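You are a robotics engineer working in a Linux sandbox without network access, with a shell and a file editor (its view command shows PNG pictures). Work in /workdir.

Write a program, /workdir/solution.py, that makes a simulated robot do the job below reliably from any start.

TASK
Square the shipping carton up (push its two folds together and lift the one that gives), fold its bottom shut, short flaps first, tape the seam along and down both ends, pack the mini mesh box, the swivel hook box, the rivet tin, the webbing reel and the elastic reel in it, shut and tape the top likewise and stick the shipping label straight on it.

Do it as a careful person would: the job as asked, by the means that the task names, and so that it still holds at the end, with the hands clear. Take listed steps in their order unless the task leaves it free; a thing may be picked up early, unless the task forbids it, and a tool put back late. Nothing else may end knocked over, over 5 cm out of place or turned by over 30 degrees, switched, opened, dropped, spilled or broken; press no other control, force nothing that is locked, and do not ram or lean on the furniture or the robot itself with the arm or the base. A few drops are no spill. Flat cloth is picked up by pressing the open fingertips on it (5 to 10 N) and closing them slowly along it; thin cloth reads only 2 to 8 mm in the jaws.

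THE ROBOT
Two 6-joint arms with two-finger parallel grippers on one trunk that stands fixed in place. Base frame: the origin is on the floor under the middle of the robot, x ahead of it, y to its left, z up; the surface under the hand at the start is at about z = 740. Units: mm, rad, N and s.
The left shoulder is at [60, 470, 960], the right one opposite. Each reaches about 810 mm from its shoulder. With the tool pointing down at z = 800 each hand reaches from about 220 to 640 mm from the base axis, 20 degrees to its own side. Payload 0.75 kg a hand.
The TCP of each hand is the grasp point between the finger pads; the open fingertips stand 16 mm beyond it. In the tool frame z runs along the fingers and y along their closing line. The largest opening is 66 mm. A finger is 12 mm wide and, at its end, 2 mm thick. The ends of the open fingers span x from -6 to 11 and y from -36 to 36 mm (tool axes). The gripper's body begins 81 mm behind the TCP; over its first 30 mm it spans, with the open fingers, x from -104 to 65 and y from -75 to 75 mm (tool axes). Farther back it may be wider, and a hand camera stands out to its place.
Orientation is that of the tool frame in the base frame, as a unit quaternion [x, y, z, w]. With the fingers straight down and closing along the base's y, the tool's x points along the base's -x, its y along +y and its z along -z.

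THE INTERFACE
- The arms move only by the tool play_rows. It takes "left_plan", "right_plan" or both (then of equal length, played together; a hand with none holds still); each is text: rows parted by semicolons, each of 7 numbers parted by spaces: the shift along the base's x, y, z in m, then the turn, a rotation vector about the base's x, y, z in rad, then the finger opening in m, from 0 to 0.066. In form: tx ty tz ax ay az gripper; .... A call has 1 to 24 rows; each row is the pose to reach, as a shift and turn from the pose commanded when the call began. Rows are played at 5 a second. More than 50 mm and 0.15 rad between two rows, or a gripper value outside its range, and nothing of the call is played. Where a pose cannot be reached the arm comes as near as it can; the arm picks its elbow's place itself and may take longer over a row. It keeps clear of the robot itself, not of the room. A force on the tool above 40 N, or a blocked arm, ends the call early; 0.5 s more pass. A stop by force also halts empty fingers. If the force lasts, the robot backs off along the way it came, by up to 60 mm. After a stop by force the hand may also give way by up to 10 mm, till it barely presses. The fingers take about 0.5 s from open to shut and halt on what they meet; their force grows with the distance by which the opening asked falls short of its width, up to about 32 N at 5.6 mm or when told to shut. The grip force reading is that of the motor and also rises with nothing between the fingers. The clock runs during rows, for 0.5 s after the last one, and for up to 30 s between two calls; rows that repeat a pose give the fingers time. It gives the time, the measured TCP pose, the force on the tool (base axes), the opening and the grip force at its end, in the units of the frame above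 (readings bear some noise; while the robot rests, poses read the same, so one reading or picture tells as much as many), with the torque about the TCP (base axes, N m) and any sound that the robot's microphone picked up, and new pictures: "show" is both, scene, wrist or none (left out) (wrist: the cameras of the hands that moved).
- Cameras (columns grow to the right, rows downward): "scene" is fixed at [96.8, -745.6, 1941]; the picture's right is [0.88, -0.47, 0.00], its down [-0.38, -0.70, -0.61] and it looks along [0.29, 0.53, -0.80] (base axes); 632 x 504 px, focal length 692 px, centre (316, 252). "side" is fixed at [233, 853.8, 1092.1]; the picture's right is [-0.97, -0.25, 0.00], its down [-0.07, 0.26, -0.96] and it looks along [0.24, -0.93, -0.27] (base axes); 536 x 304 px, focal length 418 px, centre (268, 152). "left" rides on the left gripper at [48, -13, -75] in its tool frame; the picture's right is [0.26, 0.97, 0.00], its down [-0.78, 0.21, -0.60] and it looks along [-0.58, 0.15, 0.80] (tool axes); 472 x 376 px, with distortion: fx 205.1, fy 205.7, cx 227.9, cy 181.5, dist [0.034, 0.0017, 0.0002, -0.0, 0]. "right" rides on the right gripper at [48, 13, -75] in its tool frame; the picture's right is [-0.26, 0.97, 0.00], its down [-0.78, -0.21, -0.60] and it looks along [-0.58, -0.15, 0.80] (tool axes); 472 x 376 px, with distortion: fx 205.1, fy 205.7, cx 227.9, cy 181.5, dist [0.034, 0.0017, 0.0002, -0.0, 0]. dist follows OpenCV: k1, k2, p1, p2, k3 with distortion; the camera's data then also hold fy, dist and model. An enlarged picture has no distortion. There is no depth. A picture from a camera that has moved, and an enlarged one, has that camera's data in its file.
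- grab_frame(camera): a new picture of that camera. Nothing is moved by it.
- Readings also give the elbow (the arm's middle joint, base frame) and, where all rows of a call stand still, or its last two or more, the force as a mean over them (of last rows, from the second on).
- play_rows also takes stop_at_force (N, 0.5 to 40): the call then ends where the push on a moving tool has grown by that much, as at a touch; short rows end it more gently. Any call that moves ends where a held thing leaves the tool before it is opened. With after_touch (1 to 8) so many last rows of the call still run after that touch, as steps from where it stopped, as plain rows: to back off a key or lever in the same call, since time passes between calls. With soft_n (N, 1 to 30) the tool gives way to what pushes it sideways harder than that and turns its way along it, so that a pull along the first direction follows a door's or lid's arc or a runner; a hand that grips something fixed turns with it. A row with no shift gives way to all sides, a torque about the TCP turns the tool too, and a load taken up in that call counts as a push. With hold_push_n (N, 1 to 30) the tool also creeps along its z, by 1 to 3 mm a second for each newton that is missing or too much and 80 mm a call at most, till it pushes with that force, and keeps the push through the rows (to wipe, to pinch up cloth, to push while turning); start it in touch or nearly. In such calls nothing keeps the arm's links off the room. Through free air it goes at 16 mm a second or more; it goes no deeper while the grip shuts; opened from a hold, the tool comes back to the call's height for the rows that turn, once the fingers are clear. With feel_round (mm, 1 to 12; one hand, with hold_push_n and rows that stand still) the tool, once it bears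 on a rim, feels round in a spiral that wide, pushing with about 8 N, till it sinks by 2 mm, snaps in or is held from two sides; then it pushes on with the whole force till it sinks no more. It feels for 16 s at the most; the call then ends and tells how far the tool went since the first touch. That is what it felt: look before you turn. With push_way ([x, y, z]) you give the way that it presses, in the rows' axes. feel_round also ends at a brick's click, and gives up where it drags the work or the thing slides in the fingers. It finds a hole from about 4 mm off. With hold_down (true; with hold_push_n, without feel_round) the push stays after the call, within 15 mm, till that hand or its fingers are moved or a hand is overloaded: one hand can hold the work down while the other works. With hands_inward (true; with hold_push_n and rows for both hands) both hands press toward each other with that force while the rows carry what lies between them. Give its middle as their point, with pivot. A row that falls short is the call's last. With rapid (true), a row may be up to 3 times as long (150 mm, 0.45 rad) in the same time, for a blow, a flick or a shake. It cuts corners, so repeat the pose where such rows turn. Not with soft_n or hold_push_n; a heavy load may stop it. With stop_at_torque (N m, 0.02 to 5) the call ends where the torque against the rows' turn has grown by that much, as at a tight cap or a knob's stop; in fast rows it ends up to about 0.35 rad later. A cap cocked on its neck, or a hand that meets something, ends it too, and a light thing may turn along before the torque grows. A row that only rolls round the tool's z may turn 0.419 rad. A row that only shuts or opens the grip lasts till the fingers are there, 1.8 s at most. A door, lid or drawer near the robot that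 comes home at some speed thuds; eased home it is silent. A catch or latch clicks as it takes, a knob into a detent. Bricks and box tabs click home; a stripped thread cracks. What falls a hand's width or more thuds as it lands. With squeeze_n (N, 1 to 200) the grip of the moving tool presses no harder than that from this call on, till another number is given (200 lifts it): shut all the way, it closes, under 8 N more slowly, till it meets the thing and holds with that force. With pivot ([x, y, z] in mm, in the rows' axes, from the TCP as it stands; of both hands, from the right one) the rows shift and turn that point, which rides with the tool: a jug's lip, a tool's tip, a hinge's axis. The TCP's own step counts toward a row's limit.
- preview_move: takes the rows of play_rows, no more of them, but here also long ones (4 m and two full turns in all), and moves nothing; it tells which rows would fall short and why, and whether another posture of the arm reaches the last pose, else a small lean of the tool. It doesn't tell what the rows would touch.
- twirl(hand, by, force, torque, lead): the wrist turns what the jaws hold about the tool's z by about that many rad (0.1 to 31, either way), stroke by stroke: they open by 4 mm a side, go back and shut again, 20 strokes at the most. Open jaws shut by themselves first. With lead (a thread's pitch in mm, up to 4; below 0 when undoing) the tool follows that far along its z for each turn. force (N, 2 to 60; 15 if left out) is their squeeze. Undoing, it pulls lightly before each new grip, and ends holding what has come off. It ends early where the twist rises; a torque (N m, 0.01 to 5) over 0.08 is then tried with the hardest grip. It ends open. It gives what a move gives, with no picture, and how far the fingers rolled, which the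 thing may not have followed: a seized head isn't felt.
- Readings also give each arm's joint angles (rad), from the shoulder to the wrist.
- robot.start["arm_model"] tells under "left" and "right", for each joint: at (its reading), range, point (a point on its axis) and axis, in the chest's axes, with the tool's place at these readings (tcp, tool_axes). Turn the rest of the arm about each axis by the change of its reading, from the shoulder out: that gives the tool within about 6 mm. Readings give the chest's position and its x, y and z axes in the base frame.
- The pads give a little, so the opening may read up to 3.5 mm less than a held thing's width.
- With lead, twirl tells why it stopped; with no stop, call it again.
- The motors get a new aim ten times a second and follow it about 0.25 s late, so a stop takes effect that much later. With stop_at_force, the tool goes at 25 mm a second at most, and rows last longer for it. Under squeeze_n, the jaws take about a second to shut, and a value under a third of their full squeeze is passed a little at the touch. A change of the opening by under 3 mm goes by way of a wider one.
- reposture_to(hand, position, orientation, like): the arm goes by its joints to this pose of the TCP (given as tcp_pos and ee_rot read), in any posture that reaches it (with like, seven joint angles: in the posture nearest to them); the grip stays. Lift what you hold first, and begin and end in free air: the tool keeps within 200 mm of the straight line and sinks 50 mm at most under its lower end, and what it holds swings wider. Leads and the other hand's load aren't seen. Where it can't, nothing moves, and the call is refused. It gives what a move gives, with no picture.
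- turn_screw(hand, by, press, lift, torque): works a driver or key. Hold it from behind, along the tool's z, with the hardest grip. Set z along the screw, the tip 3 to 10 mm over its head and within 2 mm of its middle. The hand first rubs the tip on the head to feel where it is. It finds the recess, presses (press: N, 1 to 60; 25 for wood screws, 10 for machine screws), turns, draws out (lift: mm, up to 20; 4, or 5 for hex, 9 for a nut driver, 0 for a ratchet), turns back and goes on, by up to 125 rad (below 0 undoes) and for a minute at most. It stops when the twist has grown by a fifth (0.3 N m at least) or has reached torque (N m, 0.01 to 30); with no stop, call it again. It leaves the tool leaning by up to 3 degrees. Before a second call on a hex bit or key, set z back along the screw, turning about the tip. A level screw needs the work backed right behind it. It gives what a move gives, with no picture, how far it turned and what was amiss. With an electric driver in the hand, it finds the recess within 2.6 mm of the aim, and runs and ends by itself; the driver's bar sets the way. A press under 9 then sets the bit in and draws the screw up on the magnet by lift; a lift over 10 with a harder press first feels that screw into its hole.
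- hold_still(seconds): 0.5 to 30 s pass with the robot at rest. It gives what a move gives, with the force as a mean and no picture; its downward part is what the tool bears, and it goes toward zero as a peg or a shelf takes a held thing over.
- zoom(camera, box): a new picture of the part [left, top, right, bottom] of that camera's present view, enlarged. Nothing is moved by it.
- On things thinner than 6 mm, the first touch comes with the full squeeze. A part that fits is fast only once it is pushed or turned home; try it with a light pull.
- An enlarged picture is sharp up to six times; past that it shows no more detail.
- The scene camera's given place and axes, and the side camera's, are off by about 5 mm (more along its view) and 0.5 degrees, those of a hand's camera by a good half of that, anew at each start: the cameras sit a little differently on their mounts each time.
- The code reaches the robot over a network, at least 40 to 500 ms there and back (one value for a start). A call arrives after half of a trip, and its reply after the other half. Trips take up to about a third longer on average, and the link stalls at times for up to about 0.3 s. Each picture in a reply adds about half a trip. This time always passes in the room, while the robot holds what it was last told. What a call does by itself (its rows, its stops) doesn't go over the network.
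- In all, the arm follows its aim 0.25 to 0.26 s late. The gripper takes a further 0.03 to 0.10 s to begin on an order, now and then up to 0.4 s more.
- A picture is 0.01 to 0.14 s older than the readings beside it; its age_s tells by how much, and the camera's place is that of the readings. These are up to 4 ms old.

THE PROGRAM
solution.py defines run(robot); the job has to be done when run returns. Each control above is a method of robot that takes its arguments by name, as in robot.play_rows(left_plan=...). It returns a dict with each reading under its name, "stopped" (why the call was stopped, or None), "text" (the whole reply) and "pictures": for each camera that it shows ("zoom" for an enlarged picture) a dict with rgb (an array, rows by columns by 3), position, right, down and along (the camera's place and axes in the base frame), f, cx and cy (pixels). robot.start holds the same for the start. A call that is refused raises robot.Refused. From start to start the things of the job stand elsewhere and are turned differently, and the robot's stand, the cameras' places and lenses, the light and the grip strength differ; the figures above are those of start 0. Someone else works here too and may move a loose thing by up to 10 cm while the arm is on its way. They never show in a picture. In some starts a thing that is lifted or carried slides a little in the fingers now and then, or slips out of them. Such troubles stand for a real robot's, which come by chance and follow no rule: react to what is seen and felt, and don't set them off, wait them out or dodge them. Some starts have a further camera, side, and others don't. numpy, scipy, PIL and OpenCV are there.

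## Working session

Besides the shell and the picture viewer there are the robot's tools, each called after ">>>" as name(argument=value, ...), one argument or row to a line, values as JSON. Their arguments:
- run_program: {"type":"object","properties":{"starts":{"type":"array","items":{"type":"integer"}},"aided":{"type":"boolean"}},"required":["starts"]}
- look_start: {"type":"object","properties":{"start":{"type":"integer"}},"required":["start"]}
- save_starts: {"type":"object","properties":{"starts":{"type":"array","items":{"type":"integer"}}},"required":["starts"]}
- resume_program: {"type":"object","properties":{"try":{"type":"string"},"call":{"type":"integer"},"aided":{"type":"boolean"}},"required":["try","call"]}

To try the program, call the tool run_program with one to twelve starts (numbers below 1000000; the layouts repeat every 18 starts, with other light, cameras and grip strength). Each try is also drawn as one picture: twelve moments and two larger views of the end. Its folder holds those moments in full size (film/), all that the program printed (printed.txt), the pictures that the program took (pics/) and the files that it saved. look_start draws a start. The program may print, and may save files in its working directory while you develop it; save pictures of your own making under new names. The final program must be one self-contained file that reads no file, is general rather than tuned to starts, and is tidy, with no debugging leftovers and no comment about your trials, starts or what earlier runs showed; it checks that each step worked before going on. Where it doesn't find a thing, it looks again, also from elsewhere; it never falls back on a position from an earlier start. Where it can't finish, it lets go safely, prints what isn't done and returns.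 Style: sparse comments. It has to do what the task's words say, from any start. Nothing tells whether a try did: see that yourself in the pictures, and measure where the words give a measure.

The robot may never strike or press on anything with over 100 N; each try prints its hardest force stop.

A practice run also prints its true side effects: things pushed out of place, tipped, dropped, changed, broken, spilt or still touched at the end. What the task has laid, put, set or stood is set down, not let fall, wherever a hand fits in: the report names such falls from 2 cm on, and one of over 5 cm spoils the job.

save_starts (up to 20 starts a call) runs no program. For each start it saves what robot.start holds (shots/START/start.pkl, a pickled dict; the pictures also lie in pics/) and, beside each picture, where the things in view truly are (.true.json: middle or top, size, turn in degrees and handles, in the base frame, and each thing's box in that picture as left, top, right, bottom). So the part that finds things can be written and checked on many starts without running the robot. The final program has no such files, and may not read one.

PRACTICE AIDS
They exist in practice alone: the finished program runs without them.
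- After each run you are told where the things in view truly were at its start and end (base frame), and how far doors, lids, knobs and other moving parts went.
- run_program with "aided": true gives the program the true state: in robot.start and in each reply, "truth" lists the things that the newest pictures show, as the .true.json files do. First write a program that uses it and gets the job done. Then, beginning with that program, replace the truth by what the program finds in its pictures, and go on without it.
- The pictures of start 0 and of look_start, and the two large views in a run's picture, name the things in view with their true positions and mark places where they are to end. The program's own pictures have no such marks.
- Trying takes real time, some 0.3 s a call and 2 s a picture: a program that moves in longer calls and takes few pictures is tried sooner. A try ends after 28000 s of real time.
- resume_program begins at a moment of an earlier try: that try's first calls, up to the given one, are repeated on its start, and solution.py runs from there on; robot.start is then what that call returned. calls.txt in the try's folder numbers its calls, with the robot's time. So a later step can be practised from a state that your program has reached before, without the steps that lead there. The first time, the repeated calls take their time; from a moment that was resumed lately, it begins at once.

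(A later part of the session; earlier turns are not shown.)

```bash
cd /workdir; cat src/f_carton.py
```

```text
# ---------------------------------------------------------------- the job

BOTTOM_UP, UPRIGHT = flat(362, -20, rad(-30), 924), flat(362, 0, rad(-33), 841)
# width, height, depth of the grip, tilt of the hand, and the place in the carton: along, across, floor
PACKING = {'swivel hook box': (48, 26, 18, 8, -26, -10, 748), 'rivet tin': (52, 24, 17, 8, 26, -10, 748),
           'mini mesh box': (52, 36, 22, 4, 0, 0, 744), 'webbing reel': (56, 30, 20, 8, 0, -31, 780),
           'elastic reel': (52, 42, 20, 0, 0, 31, 780)}
FLAPS = ('left', 'near', 'right', 'far')


def together(rows):
    """Turns a list of moves into one move along all of them."""
    return {key: [row[key] for row in rows] for key in rows[0]}


def corner(h, tilt, u, z):
    """The hand leaning outward, with the inner corner of its fingertips at u, z."""
    R = frame(lean(tilt, 90 - 90 * SIDE[h]), SIDE[h] * Y)
    return tips([u, 0, z] + 5 * R[:, 0], R)


def poke(K, h, x, z, y):
    """The shut hand at its short flap, x inward of the crease, leaning clear of the long flaps."""
    return K @ tips([-SIDE[h] * (122 - x), y, z], Rx(rad(20)) @ frame(lean(8, 90 - 90 * SIDE[h]), -X))


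def on_wall(h, M, gap, shear, tilt, azimuth, turn):
    """The hand on its long wall at M; the left one turns the carton about the right one's fingertips."""
    closing = np.cross(Y, lean(48, azimuth)) if h == 'left' else Rz(rad(azimuth)) @ Y
    R = Ry(-rad(turn) * (h == 'left')) @ frame(lean(tilt, azimuth), closing)
    return M @ touch(SIDE[h] * (Rz(-shear) @ Y * 87 + (2 + gap) * Y), SIDE[h] * Y, R[:, 2], R[:, 1])


def on_flap(K, h, angle, r, u, opening=0):
    """The hand outside its long flap, r from the crease; open fingers straddle the flap."""
    normal = Rx(SIDE[h] * rad(angle)) @ Y * SIDE[h]
    p = [u, SIDE[h] * (87 - r * np.sin(rad(angle))) - opening / 2, 4 + r * np.cos(rad(angle))] + 2 * normal
    return K @ (touch(p, normal, lean(33, 0), Y) if h == 'left' else touch(p, normal, lean(42, 127), X))


def beside(K, z):
    """The left hand on the far flap, out of the tape gun's lane."""
    return K @ touch([10, 58, z], Z, lean(38, -80), Rz(rad(-80)) @ Y)


def handle(angle, x=-194):
    """The hand on the gun's handle, leaning toward the roller."""
    return pose([x, 33.5, 2], frame(lean(angle, 0), -Y))


def grip_angle(H):
    return deg(np.arctan2(H[0, 2], -H[2, 2]))


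def slewed(G):
    """The gun's pose, and the same turned a little about its handle."""
    return [G @ HANDLE @ pose(R=Rz(rad(a))) @ inv(HANDLE) for a in (0, -4, 4, -8, 8, -12, 12, -15, 15)]


def tipped(G, pitch, roll, lift=0):
    """The gun that lay at G, tipped up over the end of its roller."""
    R = G[:3, :3] @ Ry(rad(pitch)) @ Rx(rad(roll))
    return pose(apply(G, -29 * Z) + Z * (12 * norm(R[:2, 2]) + lift) + 29 * R[:, 2], R)


def gun_at(K, u, z, slant):
    """The gun on the seam's lane with its roller at u, z."""
    return K @ pose([u, 0, z], Ry(np.pi / 2 - rad(slant)) @ Rx(np.pi / 2))


def airway(G, K, side):
    """The gun's way from its roller's end to the far end of the carton, turning one way round or the other."""
    end = gun_at(K, 230, BOTTOM_UP[2, 3] - K[2, 3], 10)
    way = [tipped(G, 52, 10 * side), tipped(G, 62, 30 * side, 5), shift(tipped(G, 68, 60 * side, 70), -50 * X)]
    if side < 0:
        way += [pose(blend(shift(way[2], [-40, 0, 40]), end, t)[:3, 3], Rz(turn) @ end[:3, :3]) for t, turn in ((.3, -1.8), (.7, -.9))]
    return way + [end]


def within_reach(p, azimuth, tilt):
    """The left hand over p, tilted toward its camera's azimuth, and rolled as far as the arm's reach needs."""
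    R = Rz(azimuth) @ frame(lean(tilt, 180), -Y)
    way = np.sign((shoulder('left') - p) @ R[:, 1])
    options = [tips(p, R @ Rx(way * rad(roll))) for roll in range(0, 40, 2)]
    return min(options, key=lambda T: max(stretch('left', T), 560))


def loose_item(name):
    return [30, 30, 1.5, 0, 0, 10 * ('box' in name)]


def pinch(skew):
    """The hand on the label, from the point that it pinches."""
    return tips([0, 0, 0], frame(lean(50, 0), -lean(140, 0)) @ Ry(rad(skew)))


class Job(Finder):
    def steps(self):
        return [('finding the things', self.survey), ('making room', self.make_room), ('squaring the carton', self.square),
                ('standing it on end', self.stand), ('folding the short bottom flaps', self.fold_short),
                ('folding the long bottom flaps', self.crack_long), ('taping the bottom', self.seal),
                ('turning the carton over', self.turn_over), ('spreading the long top flaps', self.spread_long),
                ('packing', self.pack), ('folding the short top flaps', self.fold_short),
                ('folding the long top flaps', self.gather_long), ('taping the top', self.seal),
                ('labelling', self.label), ('putting the tray back', self.return_tray)]

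    def survey(self):
        for h in SIDE:
            self.sight_fingers(h, self.robot.start['pictures'][h])
        self.obstacles['unseen'] = pose([500, 0, 0]), [400, 900, 835]
        self.swing('right', self.viewpoint('right', np.array([480, -350, 770]), 10, 70, 440))
        self.discover('kit', 'left', flat(530, 350, 0), 230, 180,
                      [('left', how) for how in ((-75, 50, 300, 40), (60, 50, 300, 0), (-10, 80, 280, -60))])
        self.discover('gun', 'right', flat(550, -420, 0, 769), 200, 60,
                      [('right', how) for how in ((75, 55, 300, -40), (-55, 55, 300, 0), (10, 85, 280, 60))])
        self.discover('label', 'right', flat(660, -370, 0, 815), 160, 60, [('right', (10, 50, 260, 0))])
        self.discover('flat carton', 'left', flat(410, 40, rad(-95)), 170, 40,
                      [('left', (-80, 55, 380, 0)), ('right', (80, 55, 380, 0)), ('right', (50, 65, 400, -50))])
        for camera in self.fixed:
            self.locate('flat carton', [self.view(camera)], 20, 3)
        del self.obstacles['unseen']
        self.home = dict(tray=self.place('kit'))

    def make_room(self):
        """Draws the tray within reach and out of the way, and the flat carton between the hands."""
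        fold = max(apply(self.place('gun'), [-107, 58, 0])[1] + 122, -215)
        corners, items = lattice([-110, -135, 0], [110, 135, 0], 300), np.array([[*p, 0] for p in KIT.values()])

        def fits(T, spare):
            return (apply(T, corners)[:, 1].min() > fold + 440 + spare
                    and norm((apply(T, items) - shoulder('left'))[:, :2], axis=1).max() < 570 - 2 * spare)

        for _ in range(4):
            if fits(self.place('kit'), 0):
                break
            goals = [shift(self.place('kit'), d) for d in sorted(lattice([-300, 0, 0], [0, 250, 0], 10), key=norm)]
            self.slide('kit', next(T for T in goals if fits(T, 20)))
        self.drag_carton(flat(385, fold + 290, -np.pi / 2))

    def rim_grip(self, T, goal):
        """The grip on the tray's rim from which it follows best."""
        way = unit(goal[:3, 3] - T[:3, 3]) @ T[:3, :3]
        grips = [(normal * reach + np.cross(Z, normal) * t, normal) for axis, reach, half in ((X, 108, 105), (Y, 133, 80))
                 for normal in (axis, -axis) for t in np.linspace(-half, half, 9)]
        others = [box for name, box in self.obstacles.items() if 'carton' in name]
        for p, normal in sorted(grips, key=lambda g: abs(np.cross(g[0], way)[2]) + 70 * (g[0] @ way < 0)):
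            if any(clearance(apply(M, [p + Z * 3]), box) < 18 for M in (T, goal) for box in others):
                continue
            options = [tips(p + Z * 3, frame(-Z - .36 * normal, s * normal)) for s in (1, -1)]
            G = max(options, key=lambda G: comfort('left', [up(T @ G, 70), T @ G, goal @ G]))
            path = [up(T @ G, 70), T @ G, goal @ G]
            if comfort('left', path) > .12 and max(stretch('left', M) for M in path) < 570 and all(
                    clearance(apply(M, PALM), box) > 10 for M in path for name, box in self.obstacles.items()):
                return G
        raise Failed('the tray cannot be gripped')

    def slide(self, name, goal):
        def paths(T):
            G = self.rim_grip(T, goal)
            return dict(left=[up(T @ G, 70), T @ G, goal @ G])

        above, start, end = self.approach(name, paths)['left']
        self.go('left', above, 18)
        z = self.feel(dict(left=start))['left'] + 2
        self.go('left', up(start, z), step=6, press=SIDE)
        self.go('left', grip=0, hold=5, squeeze_n=14, press=SIDE)
        self.go('left', up(end, z), step=10, turn=.03, press=SIDE)
        self.go('left', self.tcp('left'), press=SIDE)
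        self.go('left', grip=16, hold=2, squeeze_n=200, press=SIDE)
        self.go('left', back(self.tcp('left'), 70))
        self.expect(name, goal, LOOSE)
        self.seek(name, 'left', span=200, turn=45)

    def drag_carton(self, goal):
        def paths(C):
            stops = [up(C, 110)] + [blend(C, goal, t) for t in (0, .33, .67, 1)] + [up(goal, 110)]
            return {h: easiest(h, [[M @ touch([u, 0, 12], Z, lean(tilt, 90 - 60 * SIDE[h]), SIDE[h] * Y) for M in stops]
                                   for tilt in (10, 20, 0, 30)]) for h, u in (('left', -60), ('right', 230))}

        for _ in range(3):
            if close(self.place('flat carton'), goal, 12, .06):
                return
            ways, down = self.approach('flat carton', paths), dict(fl=-4 * Z, fr=-4 * Z, hold_push_n=4, push_way=[0, 0, -1])
            self.move(**{h: up(way[1], 5) for h, way in ways.items()}, gl=0, gr=0, step=25)
            self.move(hold=6, **down)
            self.move(**{h: [up(T, (self.tcp(h) - way[1])[2, 3]) for T in way[2:5]] for h, way in ways.items()}, step=10, **down)
            self.move(**{h: up(self.tcp(h), 110) for h in SIDE}, fl=0, fr=0)
            self.move(gl=66, gr=66, hold=1)
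            self.expect('flat carton', goal, LOOSE)
            if not self.find('flat carton', [self.view(h) for h in SIDE]):
                self.seek('flat carton', 'right')

    def square(self):
        for height in (6.3, 4.5, 8, 6.3, 3, 9.5):
            if self.open_up(height):
                break
        else:
            raise Failed('the carton does not open')
        self.seek('tube', 'right', [(20, 40, 400, 0), *LOOKS], span=50, turn=15)

    def open_up(self, height):
        """Pushes the folds together, the right fingertips this far off the table, and lifts the right fold over the left."""
        def resting(h, tilt, u, z=0):
            return corner(h, tilt, u, 10 * np.sin(rad(tilt)) + z)

        ways = self.approach('flat carton', lambda C: {h: [up(C @ resting(h, tilt, u), 90), C @ resting(h, tilt, u)]
                                                       for h, tilt, u in (('left', 20, -130), ('right', 18, 300))})
        C = self.place('flat carton')
        end, u = flat(380, -55, -np.pi / 2), C[:3, 0]
        self.move(**{h: up(way[1], 50) for h, way in ways.items()}, gl=0, gr=0)
        table = self.feel({h: way[1] for h, way in ways.items()})

        def stop(C, tilt, z=0):
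            return up(C @ resting('left', tilt, -130, z), table['left'])

        def pusher(u, z=0):
            return up(C @ resting('right', 18, u, height + z), table['right'])

        def ridge(C, angle, tilt):
            return up(C @ corner('right', tilt, 110 + 170 * np.cos(rad(angle)), 4 + 168 * np.sin(rad(angle))), table['right'])

        def pinched(C, angle, tilt, z=0):
            across = C[:3, :3] @ unit([240 + 170 * np.cos(rad(angle)), 0, 168 * np.sin(rad(angle))])
            return dict(left=stop(C, tilt, z), right=ridge(C, angle, 18 + .2 * angle),
                        fl=8.5 * across if z else 8.5 * C[:3, 0] - 4 * Z, fr=-8.5 * across)

        self.move(left=stop(C, 20), right=pusher(300), fl=-4 * Z, step=6)
        self.settle(right=pusher(300), tol=.8)
        self.move(right=pusher(274), step=6, press=SIDE)
        self.move(right=pusher(280), fl=16 * u - 6 * Z, fr=-16 * u)
        self.move(right=pusher(276, 35), fl=11 * u - 6 * Z, fr=-11 * u, step=6)
        self.move(**together([pinched(C, 30, 24), pinched(C, 45, 28)]), step=12)
        span = apply(self.tcp('right'), TIP) - apply(self.tcp('left'), TIP)
        if not 345 < norm(span) < 403:
            self.move(right=[pusher(285, 40), pusher(290)], fl=4 * u - 4 * Z, fr=-4 * u, step=12)
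            self.move(left=stop(C, 20, 3), right=pusher(305), fl=0, fr=0, step=10, press=SIDE)
            self.move(**{h: way[0] for h, way in ways.items()})
            return False
        self.move(**together([pinched(blend(C, end, t), 45, 28, 3) for t in (0, .33, .67, 1)] + [pinched(end, 45, 30)]), step=15)
        self.move(**together([pinched(end, 60, 38), pinched(end, 75, 45), pinched(end, 88, 48)]), step=12)

        def bearing(slant, force):
            return end[:3, :3] @ lean(slant, 180) * force

        self.move(left=stop(end, 48, 3), right=ridge(end, 92, 30), fl=0, fr=bearing(25, 13), press=SIDE)
        self.move(left=[shift(stop(end, 48, 20), 40 * Y), shift(stop(end, 20, 150), 170 * Y)])
        self.move(right=[ridge(end, angle, 20) for angle in (105, 125, 146)], fr=[bearing(20, 10), bearing(10, 7), bearing(0, 6)],
                  step=12)
        self.wait(10)
        self.move(right=[ridge(end, angle, 20) for angle in (130, 115, 100)] + [end @ corner('right', 20, 130, 210)],
                  fr=[bearing(10, 4), bearing(15, 3), bearing(15, 1), 0 * Z], step=15)
        self.move(right=end @ corner('right', 20, 190, 250))
        del self.obstacles['flat carton']
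        self.expect('tube', shift(end, 10 * Y), LOOSE + [8], [np.pi / 2])
        self.mind('tube')
        return True

    def wait(self, seconds):
        self.last = self.robot.hold_still(seconds=seconds)

    def stand(self):
        """Takes the carton by its end walls, turns its bottom up and sets it on the bench."""
        C, angle = self.place('tube'), self.belief['tube'][6]
        first = C @ pose([104 / np.tan(angle), 0, 108])
        upright, last = C @ pose([0, 21, 150]), BOTTOM_UP @ pose([0, 21, -46])

        def holding(M, turn, gap=0):
            out = (122 + min(gap, 16)) * X
            poses = dict(left=M @ pose(R=Rx(rad(90 - turn))) @ touch(-out, -X, lean(75 - turn / 6, 0), Y),
                         right=M @ touch(out, X, lean(60, 180 - 35 * (heading(M) - heading(C))), Y))
            return {h: back(T, max(gap - 16, 0)) for h, T in poses.items()}

        path = []
        for turn in range(0, 91, 15):
            M = blend(first, upright, turn / 90)
            M[2, 3] = TABLE + 136 * np.sin(rad(turn)) + 108 * np.cos(rad(turn)) + 15
            path.append(holding(M, turn))
        path += [holding(blend(up(upright, 10), up(last, 22), t), 90) for t in (.25, .5, .75, 1)] + [holding(up(last, 13), 90)]
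        for h in SIDE:
            self.swing(h, holding(up(first, 90), 0, 45)[h], [holding(first, 0, 22)[h]] + [row[h] for row in path])
        self.move(**holding(first, 0, 22), gl=66, gr=0)
        self.settle(**holding(first, 0, 22))
        self.move(**holding(first, 0, 4), step=10)
        self.clasp([holding(first, 0)], hold=6)
        self.clasp(path, step=20, piece=5)
        self.move(**holding(up(last, 2), 90, 16), fl=0, fr=0, step=5)
        self.move(**holding(up(last, 50), 90, 70))
        del self.obstacles['tube']
        self.bench = BOTTOM_UP
        self.expect('carton', self.bench, LOOSE + [8] * 6, np.zeros(6))
        self.mind('carton')
        self.see_carton()

    def clasp(self, rows, force=5, **options):
        """Moves both hands while they press toward each other."""
        inward = [force * unit(apply(row['right'], TIP) - apply(row['left'], TIP)) for row in rows]
        self.move(**together(rows), fl=inward, fr=[-f for f in inward], hold_push_n=force, hands_inward=True, **options)

    def see_carton(self, hands=SIDE, **flaps):
        """Finds the carton's pose and gives it with the flaps' angles (degrees); flaps: those that moved, and whereto."""
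        sweeps = [(6, rad(np.arange(-30, 31, 2)))]
        for flap, angle in flaps.items():
            self.belief.x[self.belief.at['carton'][7 + FLAPS.index(flap)]] = rad(angle)
            sweeps.append((7 + FLAPS.index(flap), rad(np.arange(-60, 98, 3))))
        self.mind('carton')
        views = [self.look(h, self.place('carton')[:3, 3], -60 * SIDE[h], 55, 340, 0) for h in hands]
        least = .5 if min(self.belief['carton'][[8, 10]]) > 1.2 else .72
        if not self.find('carton', views, 40, 12, least=least, sweeps=sweeps):
            self.seek_carton(views, least, sweeps)
        return self.place('carton'), dict(zip(FLAPS, deg(self.belief['carton'][7:])))

    def seek_carton(self, views, least, sweeps):
        """Searches more widely, also for a carton that has gone askew, and looks from further places."""
        index, middle = self.belief.at['carton'][6], self.place('carton')[:3, 3]
        for lenience, how in zip((1, .95, .87, .8), LOOKS):
            for shear in (0, 25, -25, 12, -12):
                self.belief.x[index] = rad(shear)
                if self.find('carton', views, 110, 45, least=least * lenience, sweeps=sweeps):
                    return
            views = [self.look('right', middle, *how)]
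        raise Failed('the carton is not to be seen')

    def fold_short(self):
        """Bends both short flaps far in, so that they stay level when let go."""
        flaps = self.centre_carton()[1]
        for _ in range(4):
            for h in ('right', 'left'):
                if flaps[h] < 15:
                    self.crack_short(self.place('carton'), h)
            K = self.place('carton')
            ways = {h: [poke(K, h, *p) for p in ((-20, 70, 8), (25, 62, 10), (46, 30, 22), (42, 0, 32), (31, -49, 32))] for h in SIDE}
            for h, way in ways.items():
                self.swing(h, way[0], way[1:], 0)
            self.settle(**{h: way[0] for h, way in ways.items()})
            self.move(**ways, step=10, press=SIDE)
            self.wait(10)
            self.move(**{h: [poke(K, h, 42, z, 32) for z in (0, 30)] for h in SIDE}, step=6)
            self.move(**{h: [poke(K, h, 30, 55, 24), poke(K, h, -35, 65, 8)] for h in SIDE}, step=30)
            self.see_carton(left=84, right=84)
            flaps = self.centre_carton()[1]
            if min(flaps['left'], flaps['right']) > 79:
                return
        raise Failed('the short flaps do not stay down')

    def crack_short(self, K, h):
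        """Breaks a short flap's crease while the other hand backs the opposite wall."""
        other, u = OTHER[h], SIDE[h] * K[:3, 0]

        def backing(gap, z=-16):
            return poke(K, other, -10 - gap, z, 10) if h == 'left' else K @ touch([-124 - gap, 0, z], -X, lean(33, 0), Y)

        fold = [poke(K, h, x, z, 8) for x, z in ((-40, 65), (-25, 60), (-6, 60), (20, 55), (44, 42), (56, 16))]
        self.swing(other, backing(30, 50), [backing(0)], 60 * (h == 'right'))
        self.swing(h, fold[0], fold[1:], 0)
        self.move(**{h: fold[1], other: backing(20)})
        self.settle(**{h: fold[1], other: backing(20)})
        self.move(**{h: fold[2], other: backing(0)}, step=10, press=SIDE)
        self.move(**{h: fold[3:5], 'f' + h[0]: [5 * u, 6 * u], 'f' + other[0]: -4 * u}, step=8, press=SIDE)
        self.move(**{h: fold[5]}, fl=0, fr=0, step=10, press=SIDE)
        self.move(**{h: fold[4::-2], other: [backing(20), backing(30, 50)]}, step=20)

    def crack_long(self):
        """Breaks the creases of the long flaps in turn, each against the other hand."""
        K = self.place('carton')
        v = K[:3, 1]

        def near(*angles, r=70):
            return [on_flap(K, 'right', angle, r, -20) for angle in angles]

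        def far(*angles, r=64):
            return [on_flap(K, 'left', angle, r, -20, 54) for angle in angles]

        def off(poses, gap):
            return shift(poses[0], gap * v)

        self.swing('right', off(near(0, r=110), -18), near(0, 55), 0)
        self.swing('left', off(far(0, r=126), 14), far(0, r=36) + far(50), 54)
        self.move(left=off(far(0, r=36), 14), right=off(near(0), -18))
        self.settle(left=off(far(0, r=36), 14), right=off(near(0), -18))
        self.move(left=far(0, r=36), right=near(0), step=8, press=SIDE)
        self.move(right=near(20), fl=-8 * v, step=8, press=SIDE)
        self.move(right=near(40, 55), fl=-3 * v, step=8, press=SIDE)
        self.move(right=near(40, 15) + [off(near(0, r=60), -15), off(near(0, r=-12), -15)] + near(0, r=-12), fl=0, step=15,
                  press=SIDE)
        self.move(left=[off(far(0, r=36), 8), off(far(0), 8)] + far(0), step=12, press=SIDE)
        self.move(left=far(20), fl=-7 * v, step=8, press=SIDE)
        self.move(left=far(40, 50), fl=-4 * v, step=8, press=SIDE)
        self.move(left=far(40, 10), fl=0, step=15, press=SIDE)
        self.move(left=far(10, r=125), right=[off(near(0, r=-12), -15), off(near(0, r=70), -30)])
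        self.check_long(20)

    def gather_long(self):
        """Pushes both spread flaps in at once, so that the carton stays in its place."""
        K, flaps = self.place('carton'), deg(self.belief['carton'][[8, 10]])
        arcs = {h: [on_flap(K, h, a, 64, 30) for a in np.linspace(angle, 65, 6)] for h, angle in zip(('right', 'left'), flaps)}
        aside = {h: shift(arc[0], 28 * SIDE[h] * K[:3, 1]) for h, arc in arcs.items()}
        for h in SIDE:
            self.swing(h, up(aside[h], 90), [aside[h]] + arcs[h], 0)
        self.move(**aside)
        self.settle(**aside)
        self.move(**arcs, step=10, press=SIDE)
        self.wait(3)
        self.move(**{h: arc[4:1:-1] + [up(arc[2], 60)] for h, arc in arcs.items()}, step=15)
        self.check_long(15)

    def check_long(self, expected):
        if min(self.see_carton(near=expected, far=expected)[1][flap] for flap in ('near', 'far')) < 3:
            raise Failed('a long flap has not folded')

    def shut_long(self):
        """Folds the long flaps down and leaves the left hand on both."""
        K, flaps = self.centre_carton()
        near, far = min(flaps['near'], 70), min(flaps['far'], 70)
        right = [on_flap(K, 'right', a, 62, 30) for a in np.linspace(near - 15, 90, 6)]
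        left = [on_flap(K, 'left', a, 63, -20, 54) for a in np.linspace(far - 12, 90, 6)]
        backing = [on_flap(K, 'left', 0, r, -20, 66) for r in (115, 14)] if far < 40 else [up(left[0], 60)] * 2
        ready = dict(left=shift(backing[1], 7 * K[:3, 1]), right=right[0])
        self.swing('left', backing[0], backing + left + [beside(K, 35), beside(K, 5)], 66)
        self.swing('right', back(right[0], 60), right, 0)
        self.move(left=shift(backing[0], 7 * K[:3, 1]))
        self.move(**ready, step=25)
        self.settle(**ready)
        self.move(left=backing[1], press=SIDE)
        self.move(right=right[1:], step=10, press=SIDE)
        self.move(fr=-5 * Z)
        self.move(left=[ready['left'], shift(left[0], 5 * K[:3, 1])], gl=54, step=15)
        self.move(left=left[1:], step=10, press=SIDE)
        self.move(fl=-7 * Z)
        self.move(right=back(right[-1], 100), fr=0)
        K, flaps = self.see_carton(['right'], near=90, far=90)
        if min(flaps['near'], flaps['far']) < 68:
            raise Failed('the long flaps do not shut')
        return K

    def carry_carton(self, stops, attitudes):
        """Pinches the long walls and takes the carton to the bench through these stops (turn, height)."""
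        K, shear, last = self.place('carton'), self.belief['carton'][6], len(stops) - 1
        plan = [(0, 50, 40), (0, 0, 20), (0, 0, 3), *((i, 0, 0) for i in range(last + 1)), (last, 0, 25), (last, 100, 45)]

        def holding(h, azimuth, tilts, i, z, gap):
            (turn, height), t = stops[i], np.clip((i - 1) / (last - 2), 0, 1)
            M = blend(K, self.bench, t)
            tilt = np.interp(turn, np.linspace(0, 180, len(tilts)), tilts)
            return on_wall(h, up(M, height + z - M[2, 3]), gap, shear * (1 - t), tilt, azimuth, turn)

        ways = {h: easiest(h, [[holding(h, a, tilts, *p) for p in plan] for a, *tilts in attitudes[h]]) for h in SIDE}
        rows = [dict(zip(ways, poses)) for poses in zip(*ways.values())]
        for h, way in ways.items():
            self.swing(h, way[0], way[1:], 66 * (h == 'left'))
        self.move(**rows[1])
        self.settle(**rows[1])
        self.move(**rows[2], step=10)
        self.clasp(rows[3:4], hold=6)
        self.clasp(rows[4:-3], step=25, turn=.14)
        self.clasp(rows[-3:-2], step=5)
        self.move(**rows[-2], fl=0, fr=0, step=8)
        self.move(**rows[-1])

    def centre_carton(self):
        """Puts the carton back on the bench where it has strayed; gives what see_carton gives."""
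        for slack in (1, 1.3, 1.3):
            K, (shear, *flaps) = self.place('carton'), self.belief['carton'][6:]
            if max(np.divide([*apart(K, self.bench), abs(shear)], [26, .14, .14])) < slack or min(flaps) < -.25:
                break
            self.carry_carton([(0, K[2, 3] - 55 + lift) for lift in (0, 10, 10, 10, 10, 7)],
                              dict(left=[(-60, 48), (-90, 48), (-115, 48)], right=[(112, 38), (125, 55), (100, 45), (110, 60)]))
            self.expect('carton', self.bench, LOOSE + [8] * 6, [0, *self.belief['carton'][7:]])
            self.see_carton()
        return self.place('carton'), dict(zip(FLAPS, deg(self.belief['carton'][7:])))

    def turn_over(self):
        self.centre_carton()
        self.bench = UPRIGHT
        self.carry_carton([(0, 854), (0, 875), (15, 890), *((turn, 925) for turn in range(30, 151, 15)), (165, 875), (180, 850),
                           (180, 822), (180, 813)], dict(left=[(-90, 60, 70, 125)], right=[(125, 55), (110, 60), (112, 38)]))
        self.expect('carton', self.bench, LOOSE + [8] * 6, [0, 0, 0, 0, 0, np.pi / 2])
        self.see_carton()

    def spread_long(self):
        """Bends the long flaps outward to let the hand in."""
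        K = self.centre_carton()[0]
        v = K[:3, 1]

        def inside(h, angle, r=70, gap=0):
            normal = Rx(-SIDE[h] * rad(angle)) @ Y * -SIDE[h]
            p = [0, SIDE[h] * (87 + r * np.sin(rad(angle))), 4 + r * np.cos(rad(angle))] + (2 + gap) * normal
            return K @ touch(p, normal, lean(20 * (h == 'left'), 0), SIDE[h] * Y)

        def bend(h):
            out, own, other = SIDE[h] * v, 'f' + h[0], 'f' + OTHER[h][0]
            self.go(h, inside(h, 0, 70, 14), step=15)
            self.move(**{h: inside(h, 0), other: -3 * Z}, step=6, press=SIDE)
            self.move(**{h: [inside(h, 10), inside(h, 20)], own: 6 * out, other: -5 * out - 4 * Z}, step=6, press=SIDE)
            self.move(**{h: [inside(h, a) for a in (40, 60, 80)], own: [f * out - 2 * Z for f in (2, 1, 0)],
                         other: -2 * out - 4 * Z}, step=8, press=SIDE)
            self.wait(5)
            self.move(**{h: [inside(h, 60), inside(h, 45)]}, fl=0, fr=0, step=10, press=SIDE)

        self.swing('right', inside('right', 0, 120, -4), [inside('right', 0), inside('right', 80)])
        self.move(right=inside('right', 0, 100, -4), gr=60)
        self.settle(right=inside('right', 0, 100, -4))
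        self.move(right=inside('right', 0, 15, -4), step=15)
        self.move(gr=0, hold=4, press=SIDE)
        self.swing('left', inside('left', 0, 110), [inside('left', 0), inside('left', 80)])
        self.move(left=inside('left', 0, 100, 14), gl=0)
        self.settle(left=inside('left', 0, 100, 14))
        bend('left')
        self.move(gr=60, hold=3)
        self.move(right=inside('right', 0, 105, -4))
        self.move(left=[inside('left', *p) for p in ((45, 70, 12), (0, 10, 12), (0, -12, 12), (0, -12, 2))], step=12, press=SIDE)
        self.move(right=inside('right', 0, 105, 14), gr=0, hold=2)
        bend('right')
        self.move(left=[inside('left', 0, 0, 8), inside('left', 0, 120, -20)], right=up(self.goal['right'], 70))
        flaps = self.see_carton(near=-40, far=-40)[1]
        if max(flaps['near'], flaps['far']) > -25:
            raise Failed('a long flap stays in the way')
```

```bash
cd /workdir; cat src/a_geom.py src/b_motion.py
```

```text
"""Squares a flat carton, tapes its bottom, packs it, tapes its top and labels it."""
import contextlib
import itertools

import cv2
import numpy as np
from scipy.optimize import least_squares
from scipy.spatial import cKDTree
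from scipy.spatial.transform import Rotation

TABLE = 740.
X, Y, Z = np.eye(3)
TIP = np.array([3., 0, 16])
rad, deg = np.radians, np.degrees
norm, inv = np.linalg.norm, np.linalg.inv


class Failed(Exception):
    pass


class Slipped(Failed):
    pass


# ---------------------------------------------------------------- geometry

def unit(v):
    return np.asarray(v, float) / norm(v)


def rot(v):
    return Rotation.from_rotvec(v).as_matrix()


def rotvec(R):
    return Rotation.from_matrix(R[:3, :3]).as_rotvec()


def Rx(a):
    c, s = np.cos(a), np.sin(a)
    return np.array([[1, 0, 0], [0, c, -s], [0, s, c]])


def Ry(a):
    c, s = np.cos(a), np.sin(a)
    return np.array([[c, 0, s], [0, 1, 0], [-s, 0, c]])


def Rz(a):
    c, s = np.cos(a), np.sin(a)
    return np.array([[c, -s, 0], [s, c, 0], [0, 0, 1]])


def wrap(a, period=2 * np.pi):
    return (a + period / 2) % period - period / 2


def pose(p=(0, 0, 0), R=np.eye(3)):
    T = np.eye(4)
    T[:3, :3], T[:3, 3] = R, p
    return T


def flat(x, y, yaw, z=TABLE):
    return pose([x, y, z], Rz(yaw))


def heading(T):
    return np.arctan2(T[1, 0], T[0, 0])


def apply(T, P):
    return np.asarray(P, float) @ T[:3, :3].T + T[:3, 3]


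def frame(z, y):
    z = unit(z)
    x = unit(np.cross(y, z))
    return np.column_stack([x, np.cross(z, x), z])


def lean(tilt, azimuth):
    """The downward direction, tilted toward an azimuth (degrees)."""
    return Rz(rad(azimuth)) @ Ry(-rad(tilt)) @ -Z


def camera_pose(picture):
    return pose(picture['position'], np.column_stack([picture[k] for k in ('right', 'down', 'along')]))


def tips(p, R):
    """Tool pose with the point between the fingertips at p."""
    return pose(np.asarray(p, float) - R @ TIP, R)


def touch(p, normal, along, closing):
    """Tool pose whose shut fingertips touch a surface at p."""
    R, normal = frame(along, closing), unit(normal)
    return tips(p + normal * (np.abs(normal @ R) @ [5, 2, 0]), R)


def shift(T, d):
    return pose(T[:3, 3] + d, T[:3, :3])


def up(T, z):
    return shift(T, Z * z)


def back(T, d):
    return shift(T, -d * T[:3, 2])


def apart(A, B):
    return norm(B[:3, 3] - A[:3, 3]), norm(rotvec(B[:3, :3] @ A[:3, :3].T))


def close(A, B, distance, angle):
    return np.all(np.array(apart(A, B)) < [distance, angle])


def blend(A, B, t):
    return pose(A[:3, 3] + t * (B[:3, 3] - A[:3, 3]), rot(t * rotvec(B[:3, :3] @ A[:3, :3].T)) @ A[:3, :3])


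def lattice(low, high, gap=30):
    axes = [np.linspace(a, b, 2 + int((b - a) / gap)) for a, b in zip(low, high)]
    return np.stack(np.meshgrid(*axes), -1).reshape(-1, 3)


# ---------------------------------------------------------------- kinematics

SIDE, OTHER = {'left': 1, 'right': -1}, {'left': 'right', 'right': 'left'}
LIMITS = np.array([[-3.05, 3.05], [-1.815, 1.22], [0.035, 3.107], [-3.05, 3.05], [-1.83, 2.2], [-3.05, 3.05]])
UPPER, FORE, HAND, CRANK = 305.9, 300., 200., 0.1974


def shoulder(h):
    return np.array([60, 470 * SIDE[h], 960.])


def links(h, q):
    """Elbow, wrist and tool pose at the joint angles q."""
    s = -SIDE[h]
    A = Rz(s * q[0])
    elbow = shoulder(h) + A @ Ry(q[1] + CRANK)[:, 2] * UPPER
    B = A @ Ry(q[1] + q[2])
    wrist = elbow + B[:, 2] * FORE
    R = B @ Rz(s * q[3]) @ Ry(q[4]) @ Rz(s * q[5])
    return elbow, wrist, pose(wrist + R[:, 2] * HAND, R)


def fk(h, q):
    return links(h, q)[2]


def ik(h, T, near=(0, 0, 0, 0, 1, 0)):
    s = -SIDE[h]
    d = T[:3, 3] - T[:3, 2] * HAND - shoulder(h)
    n = norm(d)
    if not 60 < n < UPPER + FORE - 1:
        return None
    turn, lean = np.arctan2(d[1], d[0]), np.arctan2(np.hypot(d[0], d[1]), d[2])
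    a = lean - np.arccos((UPPER ** 2 + n * n - FORE ** 2) / (2 * UPPER * n))
    f = lean + np.arccos((FORE ** 2 + n * n - UPPER ** 2) / (2 * FORE * n))
    M = (Rz(turn) @ Ry(f)).T @ T[:3, :3]
    both = [np.array([s * turn, a - CRANK, f - a + CRANK, s * np.arctan2(k * M[1, 2], k * M[0, 2]),
                      k * np.arccos(np.clip(M[2, 2], -1, 1)), s * np.arctan2(k * M[2, 1], -k * M[2, 0])]) for k in (1, -1)]
    return min(both, key=lambda q: np.abs(q - near)[3:5].sum())


def stretch(h, T):
    return norm(back(T, HAND)[:3, 3] - shoulder(h))


def drawn_in(h, T, reach=590):
    """The pose, brought a little nearer where the arm would be all but straight."""
    arm = back(T, HAND)[:3, 3] - shoulder(h)
    return shift(T, -unit(arm) * np.clip(norm(arm) - reach, 0, 30))


def ease(h, q):
    """How far a posture is from the joint limits, full stretch and a straight wrist (rad)."""
    if q is None:
        return -1.
    return min((q - LIMITS[:, 0]).min(), (LIMITS[:, 1] - q).min(), q[2] - CRANK - .2, abs(q[4]) - .15)


def trace(h, q, poses):
    """The last posture and the least ease on the straight way through these poses."""
    worst, last = 9., fk(h, q)
    for T in poses:
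        d, a = apart(last, T)
        n = int(max(d / 30, a / .12)) + 1
        for i in range(n):
            nxt = ik(h, blend(last, T, (i + 1) / n), q)
            if nxt is None or np.abs(nxt - q).max() > 1:
                return q, -1.
            q, worst = nxt, min(worst, ease(h, nxt))
        last = T
    return q, worst


def postures(h, poses):
    """Both wrist postures to begin this path in, each with the least ease along the path."""
    q = ik(h, poses[0])
    if q is None:
        return []
    return [(p, trace(h, p, poses)[1]) for p in (q, np.r_[q[:3], wrap(q[3] + np.pi), -q[4], wrap(q[5] + np.pi)])]


def comfort(h, poses):
    return max([e for q, e in postures(h, poses)], default=-1.)


def easiest(h, paths):
    """The first of these paths that the arm follows with ease, or else the least awkward one."""
    return max(paths, key=lambda path: min(comfort(h, path), .25) - max(0, max(stretch(h, T) for T in path) - 565) / 100)


def jacobian(h, q):
    """Shift (mm) and turn of the TCP for each joint's turn."""
    T = fk(h, q)
    moved = [fk(h, q + 1e-5 * e) for e in np.eye(6)]
    return np.array([np.r_[M[:3, 3] - T[:3, 3], rotvec(M @ inv(T))] for M in moved]).T / 1e-5


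# ---------------------------------------------------------------- motion

FINGER = np.array([(x, y, 16 - d) for d, *xs, t in ((0, -2, 8, 3), (25, -10, 14, 12), (50, -19, 21, 22), (70, -26, 27, 26))
                   for x in xs for y in (d / 14, t)], float)
PALM_PARTS = [lattice([-20, -76, -97], [20, 76, -71]), lattice([-35, -25, -200], [35, 25, -110]),
              lattice([-110, -26, -139], [-60, 26, -99]), lattice([46, -23, -87], [66, 23, -67])]
PALM = np.vstack(PALM_PARTS)
ROOM = dict(table=(pose([600, 0, 0]), [900, 1500, TABLE]), platform=(pose([-330, 0, 0]), [500, 900, 833]),
            leaflet=(pose([900, 0, 0]), [230, 300, 860]), leaflet_top=(pose([950, 0, 0]), [220, 300, 1020]))


def clearance(P, box):
    T, half = box
    return (np.abs((P - T[:3, 3]) @ T[:3, :3]) - half).max(1).min()


def friction(h, q):
    """How far each joint trails its command (rad)."""
    reach = norm((links(h, q)[1] - shoulder(h))[:2])
    return np.array([2.2, 1 + .029 * reach, 7, 3.5, 3.2, 2.4]) / 1000


def gravity(h, q):
    """How far each joint's load by the arm's weight is from a usual one (N m)."""
    elbow, wrist, T = links(h, q)
    out, hand = Rz(-SIDE[h] * q[0]) @ X, apply(T, [-12, 0, -110])
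    swing = np.cross(hand - wrist, -9 * Z)
    fore = (9 * hand + 3.5 * wrist - 12.5 * elbow) @ out
    pitch = T[:3, :3] @ Rz(SIDE[h] * q[5]) @ Y
    return np.array([0, fore + 21 * (elbow - shoulder(h)) @ out - 7000, fore - 3500,
                     -SIDE[h] * swing @ unit(wrist - elbow), swing @ pitch, 0]) / 1000


def give(h, q, force, at):
    """How far each joint yields while this point of the tool frame exerts the force (rad)."""
    if not np.any(force):
        return np.zeros(6)
    wrench = np.r_[force, np.cross(fk(h, q)[:3, :3] @ at, force)]
    return jacobian(h, q).T @ wrench / np.array([70, 250, 220, 55, 60, 10]) / 1000


def raised(h, q, z):
    """The posture with the tool this much higher, and drawn in where it would not reach."""
    T = up(fk(h, q), z)
    arm = back(T, HAND)[:3, 3] - shoulder(h)
    p = ik(h, shift(T, -unit(arm * [1, 1, 0]) * 1.2 * max(norm(arm) - 565, 0)), q)
    return p if ease(h, p) > 0 and np.abs(p - q).max() < 1.2 else None


def joined(stops):
    """Postures in small steps through these; the wrist passes its straight position with the forearm unrolled."""
    way = [stops[0]]
    for q in stops[1:]:
        p, legs = way[-1], [q]
        if p[4] * q[4] < 0:
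            legs = [p + t * (q - p) for t in (.4, .6)] + legs
            for leg, side in zip(legs, (p, q)):
                leg[3:] = 0, .35 * np.sign(side[4]), np.clip(leg[3] + leg[5], -3, 3)
            legs[1][5] = legs[0][5]
        for leg in legs:
            d = leg - way[-1]
            way += list(np.linspace(way[-1], leg, 2 + int(max(np.abs(d).max() / .13, np.abs(d[:3]).max() / .06)))[1:])
    return np.array(way)


class Arms:
    """Moves the hands by absolute poses and makes up for the joints' friction."""

    def __init__(self, robot):
        self.robot, self.last = robot, robot.start
        self.mount = {h: inv(fk(h, self.reading(h))) @ camera_pose(robot.start['pictures'][h]) for h in SIDE}
        self.grip = {h: min(66., self.width(h)) for h in SIDE}
        self.load, self.held, self.cmd, self.goal, self.drag, self.force = {}, {}, {}, {}, {}, {}
        self.holding = {}
        self.obstacles = dict(ROOM)
        for h in SIDE:
            self.carry(h)
        self.rest()

    def carry(self, h, weight=0., middle=(0, 0, 0), nose=(0, 0, 16), shape=np.zeros((0, 3))):
        """Notes what the hand holds: its weight, its middle, the point that it presses with and its shape (tool frame)."""
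        self.load[h], self.held[h] = (weight, middle, nose), shape

    def watch(self, h, name):
        """From now till the fingers are opened, moves raise Slipped where the thing leaves them."""
        self.holding[h] = name, self.width(h)

    def check_grips(self):
        stop = self.last['stopped'] or ''
        for h, (name, width) in list(self.holding.items()):
            if self.grip[h]:
                del self.holding[h]
            elif self.width(h) < width / 2 - 1 or 'held thing' in stop and h + ' hand' in stop:
                del self.holding[h]
                self.carry(h)
                self.rest([h])
                raise Slipped('the %s has slipped out of the hand' % name)

    def sag(self, h, q, force=0):
        weight, middle, nose = self.load[h]
        return give(h, q, weight * Z, middle) + give(h, q, force, nose)

    def rest(self, hands=SIDE):
        for h in hands:
            self.cmd[h], self.goal[h] = fk(h, self.reading(h)), self.tcp(h)
            self.drag[h], self.force[h] = np.zeros(6), np.zeros(3)

    def error(self, h, q):
        """How far the joints truly stand from their readings."""
        return np.zeros(6)

    def reading(self, h):
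        return np.delete(self.last[h + '_joint angles'], 2)

    def q(self, h):
        return self.reading(h) + self.error(h, self.reading(h))

    def tcp(self, h):
        return fk(h, self.q(h))

    def width(self, h):
        return self.last[h + '_grip_width']

    def play(self, rows, grips, piece=24, **options):
        fine, last, pace = [], self.cmd, 3 if options.get('rapid') else 1
        for row in rows:
            n = 1 + int(max(max(d / 48, a / .145) for d, a in (apart(last[h], T) for h, T in row.items())) / pace)
            fine += [{h: blend(last[h], T, (i + 1) / n) for h, T in row.items()} for i in range(n)]
            last = row
        for part in np.array_split(fine, (len(fine) - 1) // piece + 1):
            plans = {h + '_plan': ';'.join(' '.join('%.5f' % v for v in np.r_[
                (row[h][:3, 3] - self.cmd[h][:3, 3]) / 1000, rotvec(row[h] @ inv(self.cmd[h])), grips[h] / 1000])
                for row in part) for h in grips}
            self.last = self.robot.play_rows(**plans, **options)
            self.grip.update(grips)
            self.cmd = {**self.cmd, **part[-1]}
            if self.last['stopped']:
                self.rest()
            self.check_grips()
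            if self.last['stopped']:
                return False
        return True

    def move(self, left=None, right=None, gl=None, gr=None, fl=None, fr=None, step=40., turn=.13, hold=0, press=(),
             **options):
        """Goes through the poses given for each hand, with opening gl, gr and exerting the force fl, fr.
        The hands named in press are meant to end short of their poses."""
        paths, grips, forces = {}, {}, {}
        for h, T, g, f in (('left', left, gl, fl), ('right', right, gr, fr)):
            if T is not None or g is not None or f is not None:
                paths[h] = T if isinstance(T, list) else [self.goal[h] if T is None else T]
                grips[h] = self.grip[h] if g is None else g
                forces[h] = f if isinstance(f, list) else [self.force[h] if f is None else f * np.ones(3)]
        before = {h: self.reading(h) for h in paths}
        last = {h: (self.goal[h], self.force[h]) for h in paths}
        q = {h: ik(h, self.goal[h], before[h]) for h in paths}
        q = {h: before[h] if q[h] is None else q[h] for h in paths}
        drag, rows = dict(self.drag), []
        for k in range(max(map(len, [*paths.values(), *forces.values()]))):
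            nxt = {h: (paths[h][min(k, len(paths[h]) - 1)], forces[h][min(k, len(forces[h]) - 1)]) for h in paths}
            n = 1 + int(max(max(*np.divide(apart(last[h][0], nxt[h][0]), [step, turn]), norm(nxt[h][1] - last[h][1]) / 3)
                            for h in paths) - 1e-3)
            for t in np.arange(1, n + 1) / n:
                row = {}
                for h in paths:
                    new = ik(h, drawn_in(h, blend(last[h][0], nxt[h][0], t)), q[h])
                    if new is None or np.abs(new - q[h]).max() > 2 or np.abs(new - np.clip(new, *LIMITS.T)).max() > .05:
                        raise Failed('the %s hand cannot reach %s' % (h, nxt[h][0][:3, 3].round()))
                    drag[h] = np.clip(drag[h] + (new - q[h]) / .002, -1, 1)
                    load = self.sag(h, new, last[h][1] + t * (nxt[h][1] - last[h][1]))
                    q[h], row[h] = new, fk(h, new - self.error(h, new) + drag[h] * friction(h, new) + load)
                rows.append(row)
            last = nxt
        if not self.play(rows + rows[-1:] * hold, grips, **options):
            return False
        self.drag = drag
        for h in paths:
            self.goal[h], self.force[h] = last[h]
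            if h not in press and ('hold_push_n' in options or not self.force[h].any()):
                self.anchor(h, before[h])
        return True

    def go(self, h, path=None, grip=None, force=None, **options):
        return self.move(**{h: path, 'g' + h[0]: grip, 'f' + h[0]: force}, **options)

    def anchor(self, h, before):
        """Takes the commanded pose anew from the readings, as relative moves drift."""
        q = self.reading(h)
        band, sag, aim = friction(h, q), self.sag(h, q, self.force[h]), ik(h, self.cmd[h], q)
        drag = self.drag[h] if aim is None else np.clip((aim - sag - q) / band, -1, 1)
        slid = (np.abs(self.drag[h]) == 1) & (np.abs(q - before) > .004)
        self.drag[h] = np.where(slid, self.drag[h], drag)
        self.cmd[h], self.goal[h] = fk(h, q + self.drag[h] * band + sag), self.tcp(h)

    def settle(self, left=None, right=None, tol=1.8, tries=3, **options):
        for _ in range(tries):
            off = {h: T for h, T in (('left', left), ('right', right))
                   if T is not None and not close(T, self.tcp(h), tol, .02)}
            if not off or not self.move(**off, **options):
                break

    def body(self, h, q):
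        """Points on the hand, what it holds and the forearm."""
        elbow, wrist, T = links(h, q)
        fingers = np.vstack([(FINGER + Y * self.grip[h] / 2) * [1, s, 1] for s in (1, -1)])
        arm = np.linspace(elbow, wrist, 8)[:, None] + 28 * np.vstack([np.eye(3), -np.eye(3)])
        return np.vstack([apply(T, np.vstack([PALM, fingers, self.held[h]])), *arm])

    def room(self, h, q, other):
        P = self.body(h, q)
        return min(other.query(P, distance_upper_bound=60)[0].min() - 12, *(clearance(P, box) for box in self.obstacles.values()))

    def route(self, h, ends):
        """The shortest way to one of these postures that keeps clear of everything."""
        q0, other = self.q(h), cKDTree(self.body(OTHER[h], self.q(OTHER[h])))
        ways = []
        for q1 in ends:
            lifts = [[[]] + [[p] for p in (raised(h, q, z) for z in (50, 110, 190)) if p is not None] for q in (q0, q1)]
            vias = [[]] + [[np.r_[arm, (q0[3:] + q1[3:]) / 2]] for arm in ([.2, 0, 1.5], [.7, 0, 1.4], [.2, -.5, 2.1])]
            ways += [joined([q0, *a, *via, *b, q1]) for a in lifts[0] for b in lifts[1] for via in vias]
        best, most = None, -np.inf
        for way in sorted(ways, key=lambda w: np.abs(np.diff(w, axis=0) * [3, 3, 3, 1, 1, .5]).sum()):
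            rooms = [min(self.room(h, q, other), 25) for q in way[[0, -1]]]
            least = 0.
            for i in np.argsort(np.arange(len(way)) % 4, kind='stable'):
                need = min(25, rooms[0] + 6 * max(i - 1, 0), rooms[1] + 6 * max(len(way) - 2 - i, 0))
                least = min(least, self.room(h, way[i], other) - need)
                if least <= most:
                    break
            if least > most:
                best, most = way, least
            if most > -3:
                break
        if most < -20:
            raise Failed('the %s hand finds no free way' % h)
        return best

    def swing(self, h, T, then=(), grip=None):
        """Goes through free air to a pose, in a posture from which the poses in then can be followed."""
        if grip is not None and grip != self.grip[h]:
            self.go(h, grip=grip)
        options = postures(h, [T, *then])
        best = max([e for q, e in options], default=-1)
        if best < 0:
            raise Failed('the %s hand cannot reach %s' % (h, T[:3, 3].round()))
        for _ in range(3):
            way = self.route(h, [q for q, e in options if e >= min(best, .1)])
            if self.follow(h, way[1:]):
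                return
        raise Failed('the %s hand is held up on its way' % h)

    def follow(self, h, way):
        """Goes through these postures; where the wrist is almost straight, by its joints."""
        for straight, part in itertools.groupby(way, lambda q: abs(q[4]) < .36):
            part = list(part)
            if not straight:
                self.move(**{h: [fk(h, q) for q in part]}, step=48, turn=.14)
            elif not all(self.reposture(h, q) for q in part[::-8][::-1]):
                self.move(**{h: [fk(h, q) for q in part[::-3][::-1]]}, step=140, turn=.42, rapid=True)
            if self.last['stopped'] or np.abs(self.q(h) - part[-1]).max() > .3:
                self.rest([h])
                return False
        return True

    def reposture(self, h, q):
        q = q - self.error(h, q)
        try:
            self.last = self.robot.reposture_to(hand=h, position=fk(h, q)[:3, 3].tolist(), like=np.insert(q, 2, 0).tolist(),
                                                orientation=Rotation.from_matrix(fk(h, q)[:3, :3]).as_quat().tolist())
        except self.robot.Refused:
            return False
        self.rest([h])
        return True

    def viewpoint(self, h, target, azimuth, elevation, distance, twist=0):
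        """A free pose from which the hand's camera looks at the target about as asked (degrees)."""
        aim = self.mount[h][:3, :3] @ unit([0, -.3, 1])
        level = inv(frame(aim, Y))
        radial = deg(np.arctan2(*(target - shoulder(h))[1::-1]))
        other = cKDTree(self.body(OTHER[h], self.q(OTHER[h])))
        changes = itertools.product((0, .25, .5, .75, 1), (0, -10, 10, -20, 20, -30), (1, 1.15, .87, 1.3), (1, .5, 0))
        for k, e, d, t in sorted(changes, key=lambda c: 60 * c[0] + abs(c[1]) + 80 * abs(c[2] - 1) + 30 * (1 - c[3])):
            a = azimuth + k * wrap(radial - azimuth, 360)
            ray = lean(90 - elevation - e, a)
            R = rot(ray * rad(twist * t)) @ frame(ray, Rz(rad(a)) @ Y) @ level
            T = pose(target - ray * distance * d - R @ self.mount[h][:3, 3], R)
            for q, room in postures(h, [T]):
                if room > .15 and abs(q[3]) < 2 and stretch(h, T) < 570 and self.room(h, q, other) > 25:
                    return T
        raise Failed('the %s hand finds no place to look from' % h)
```

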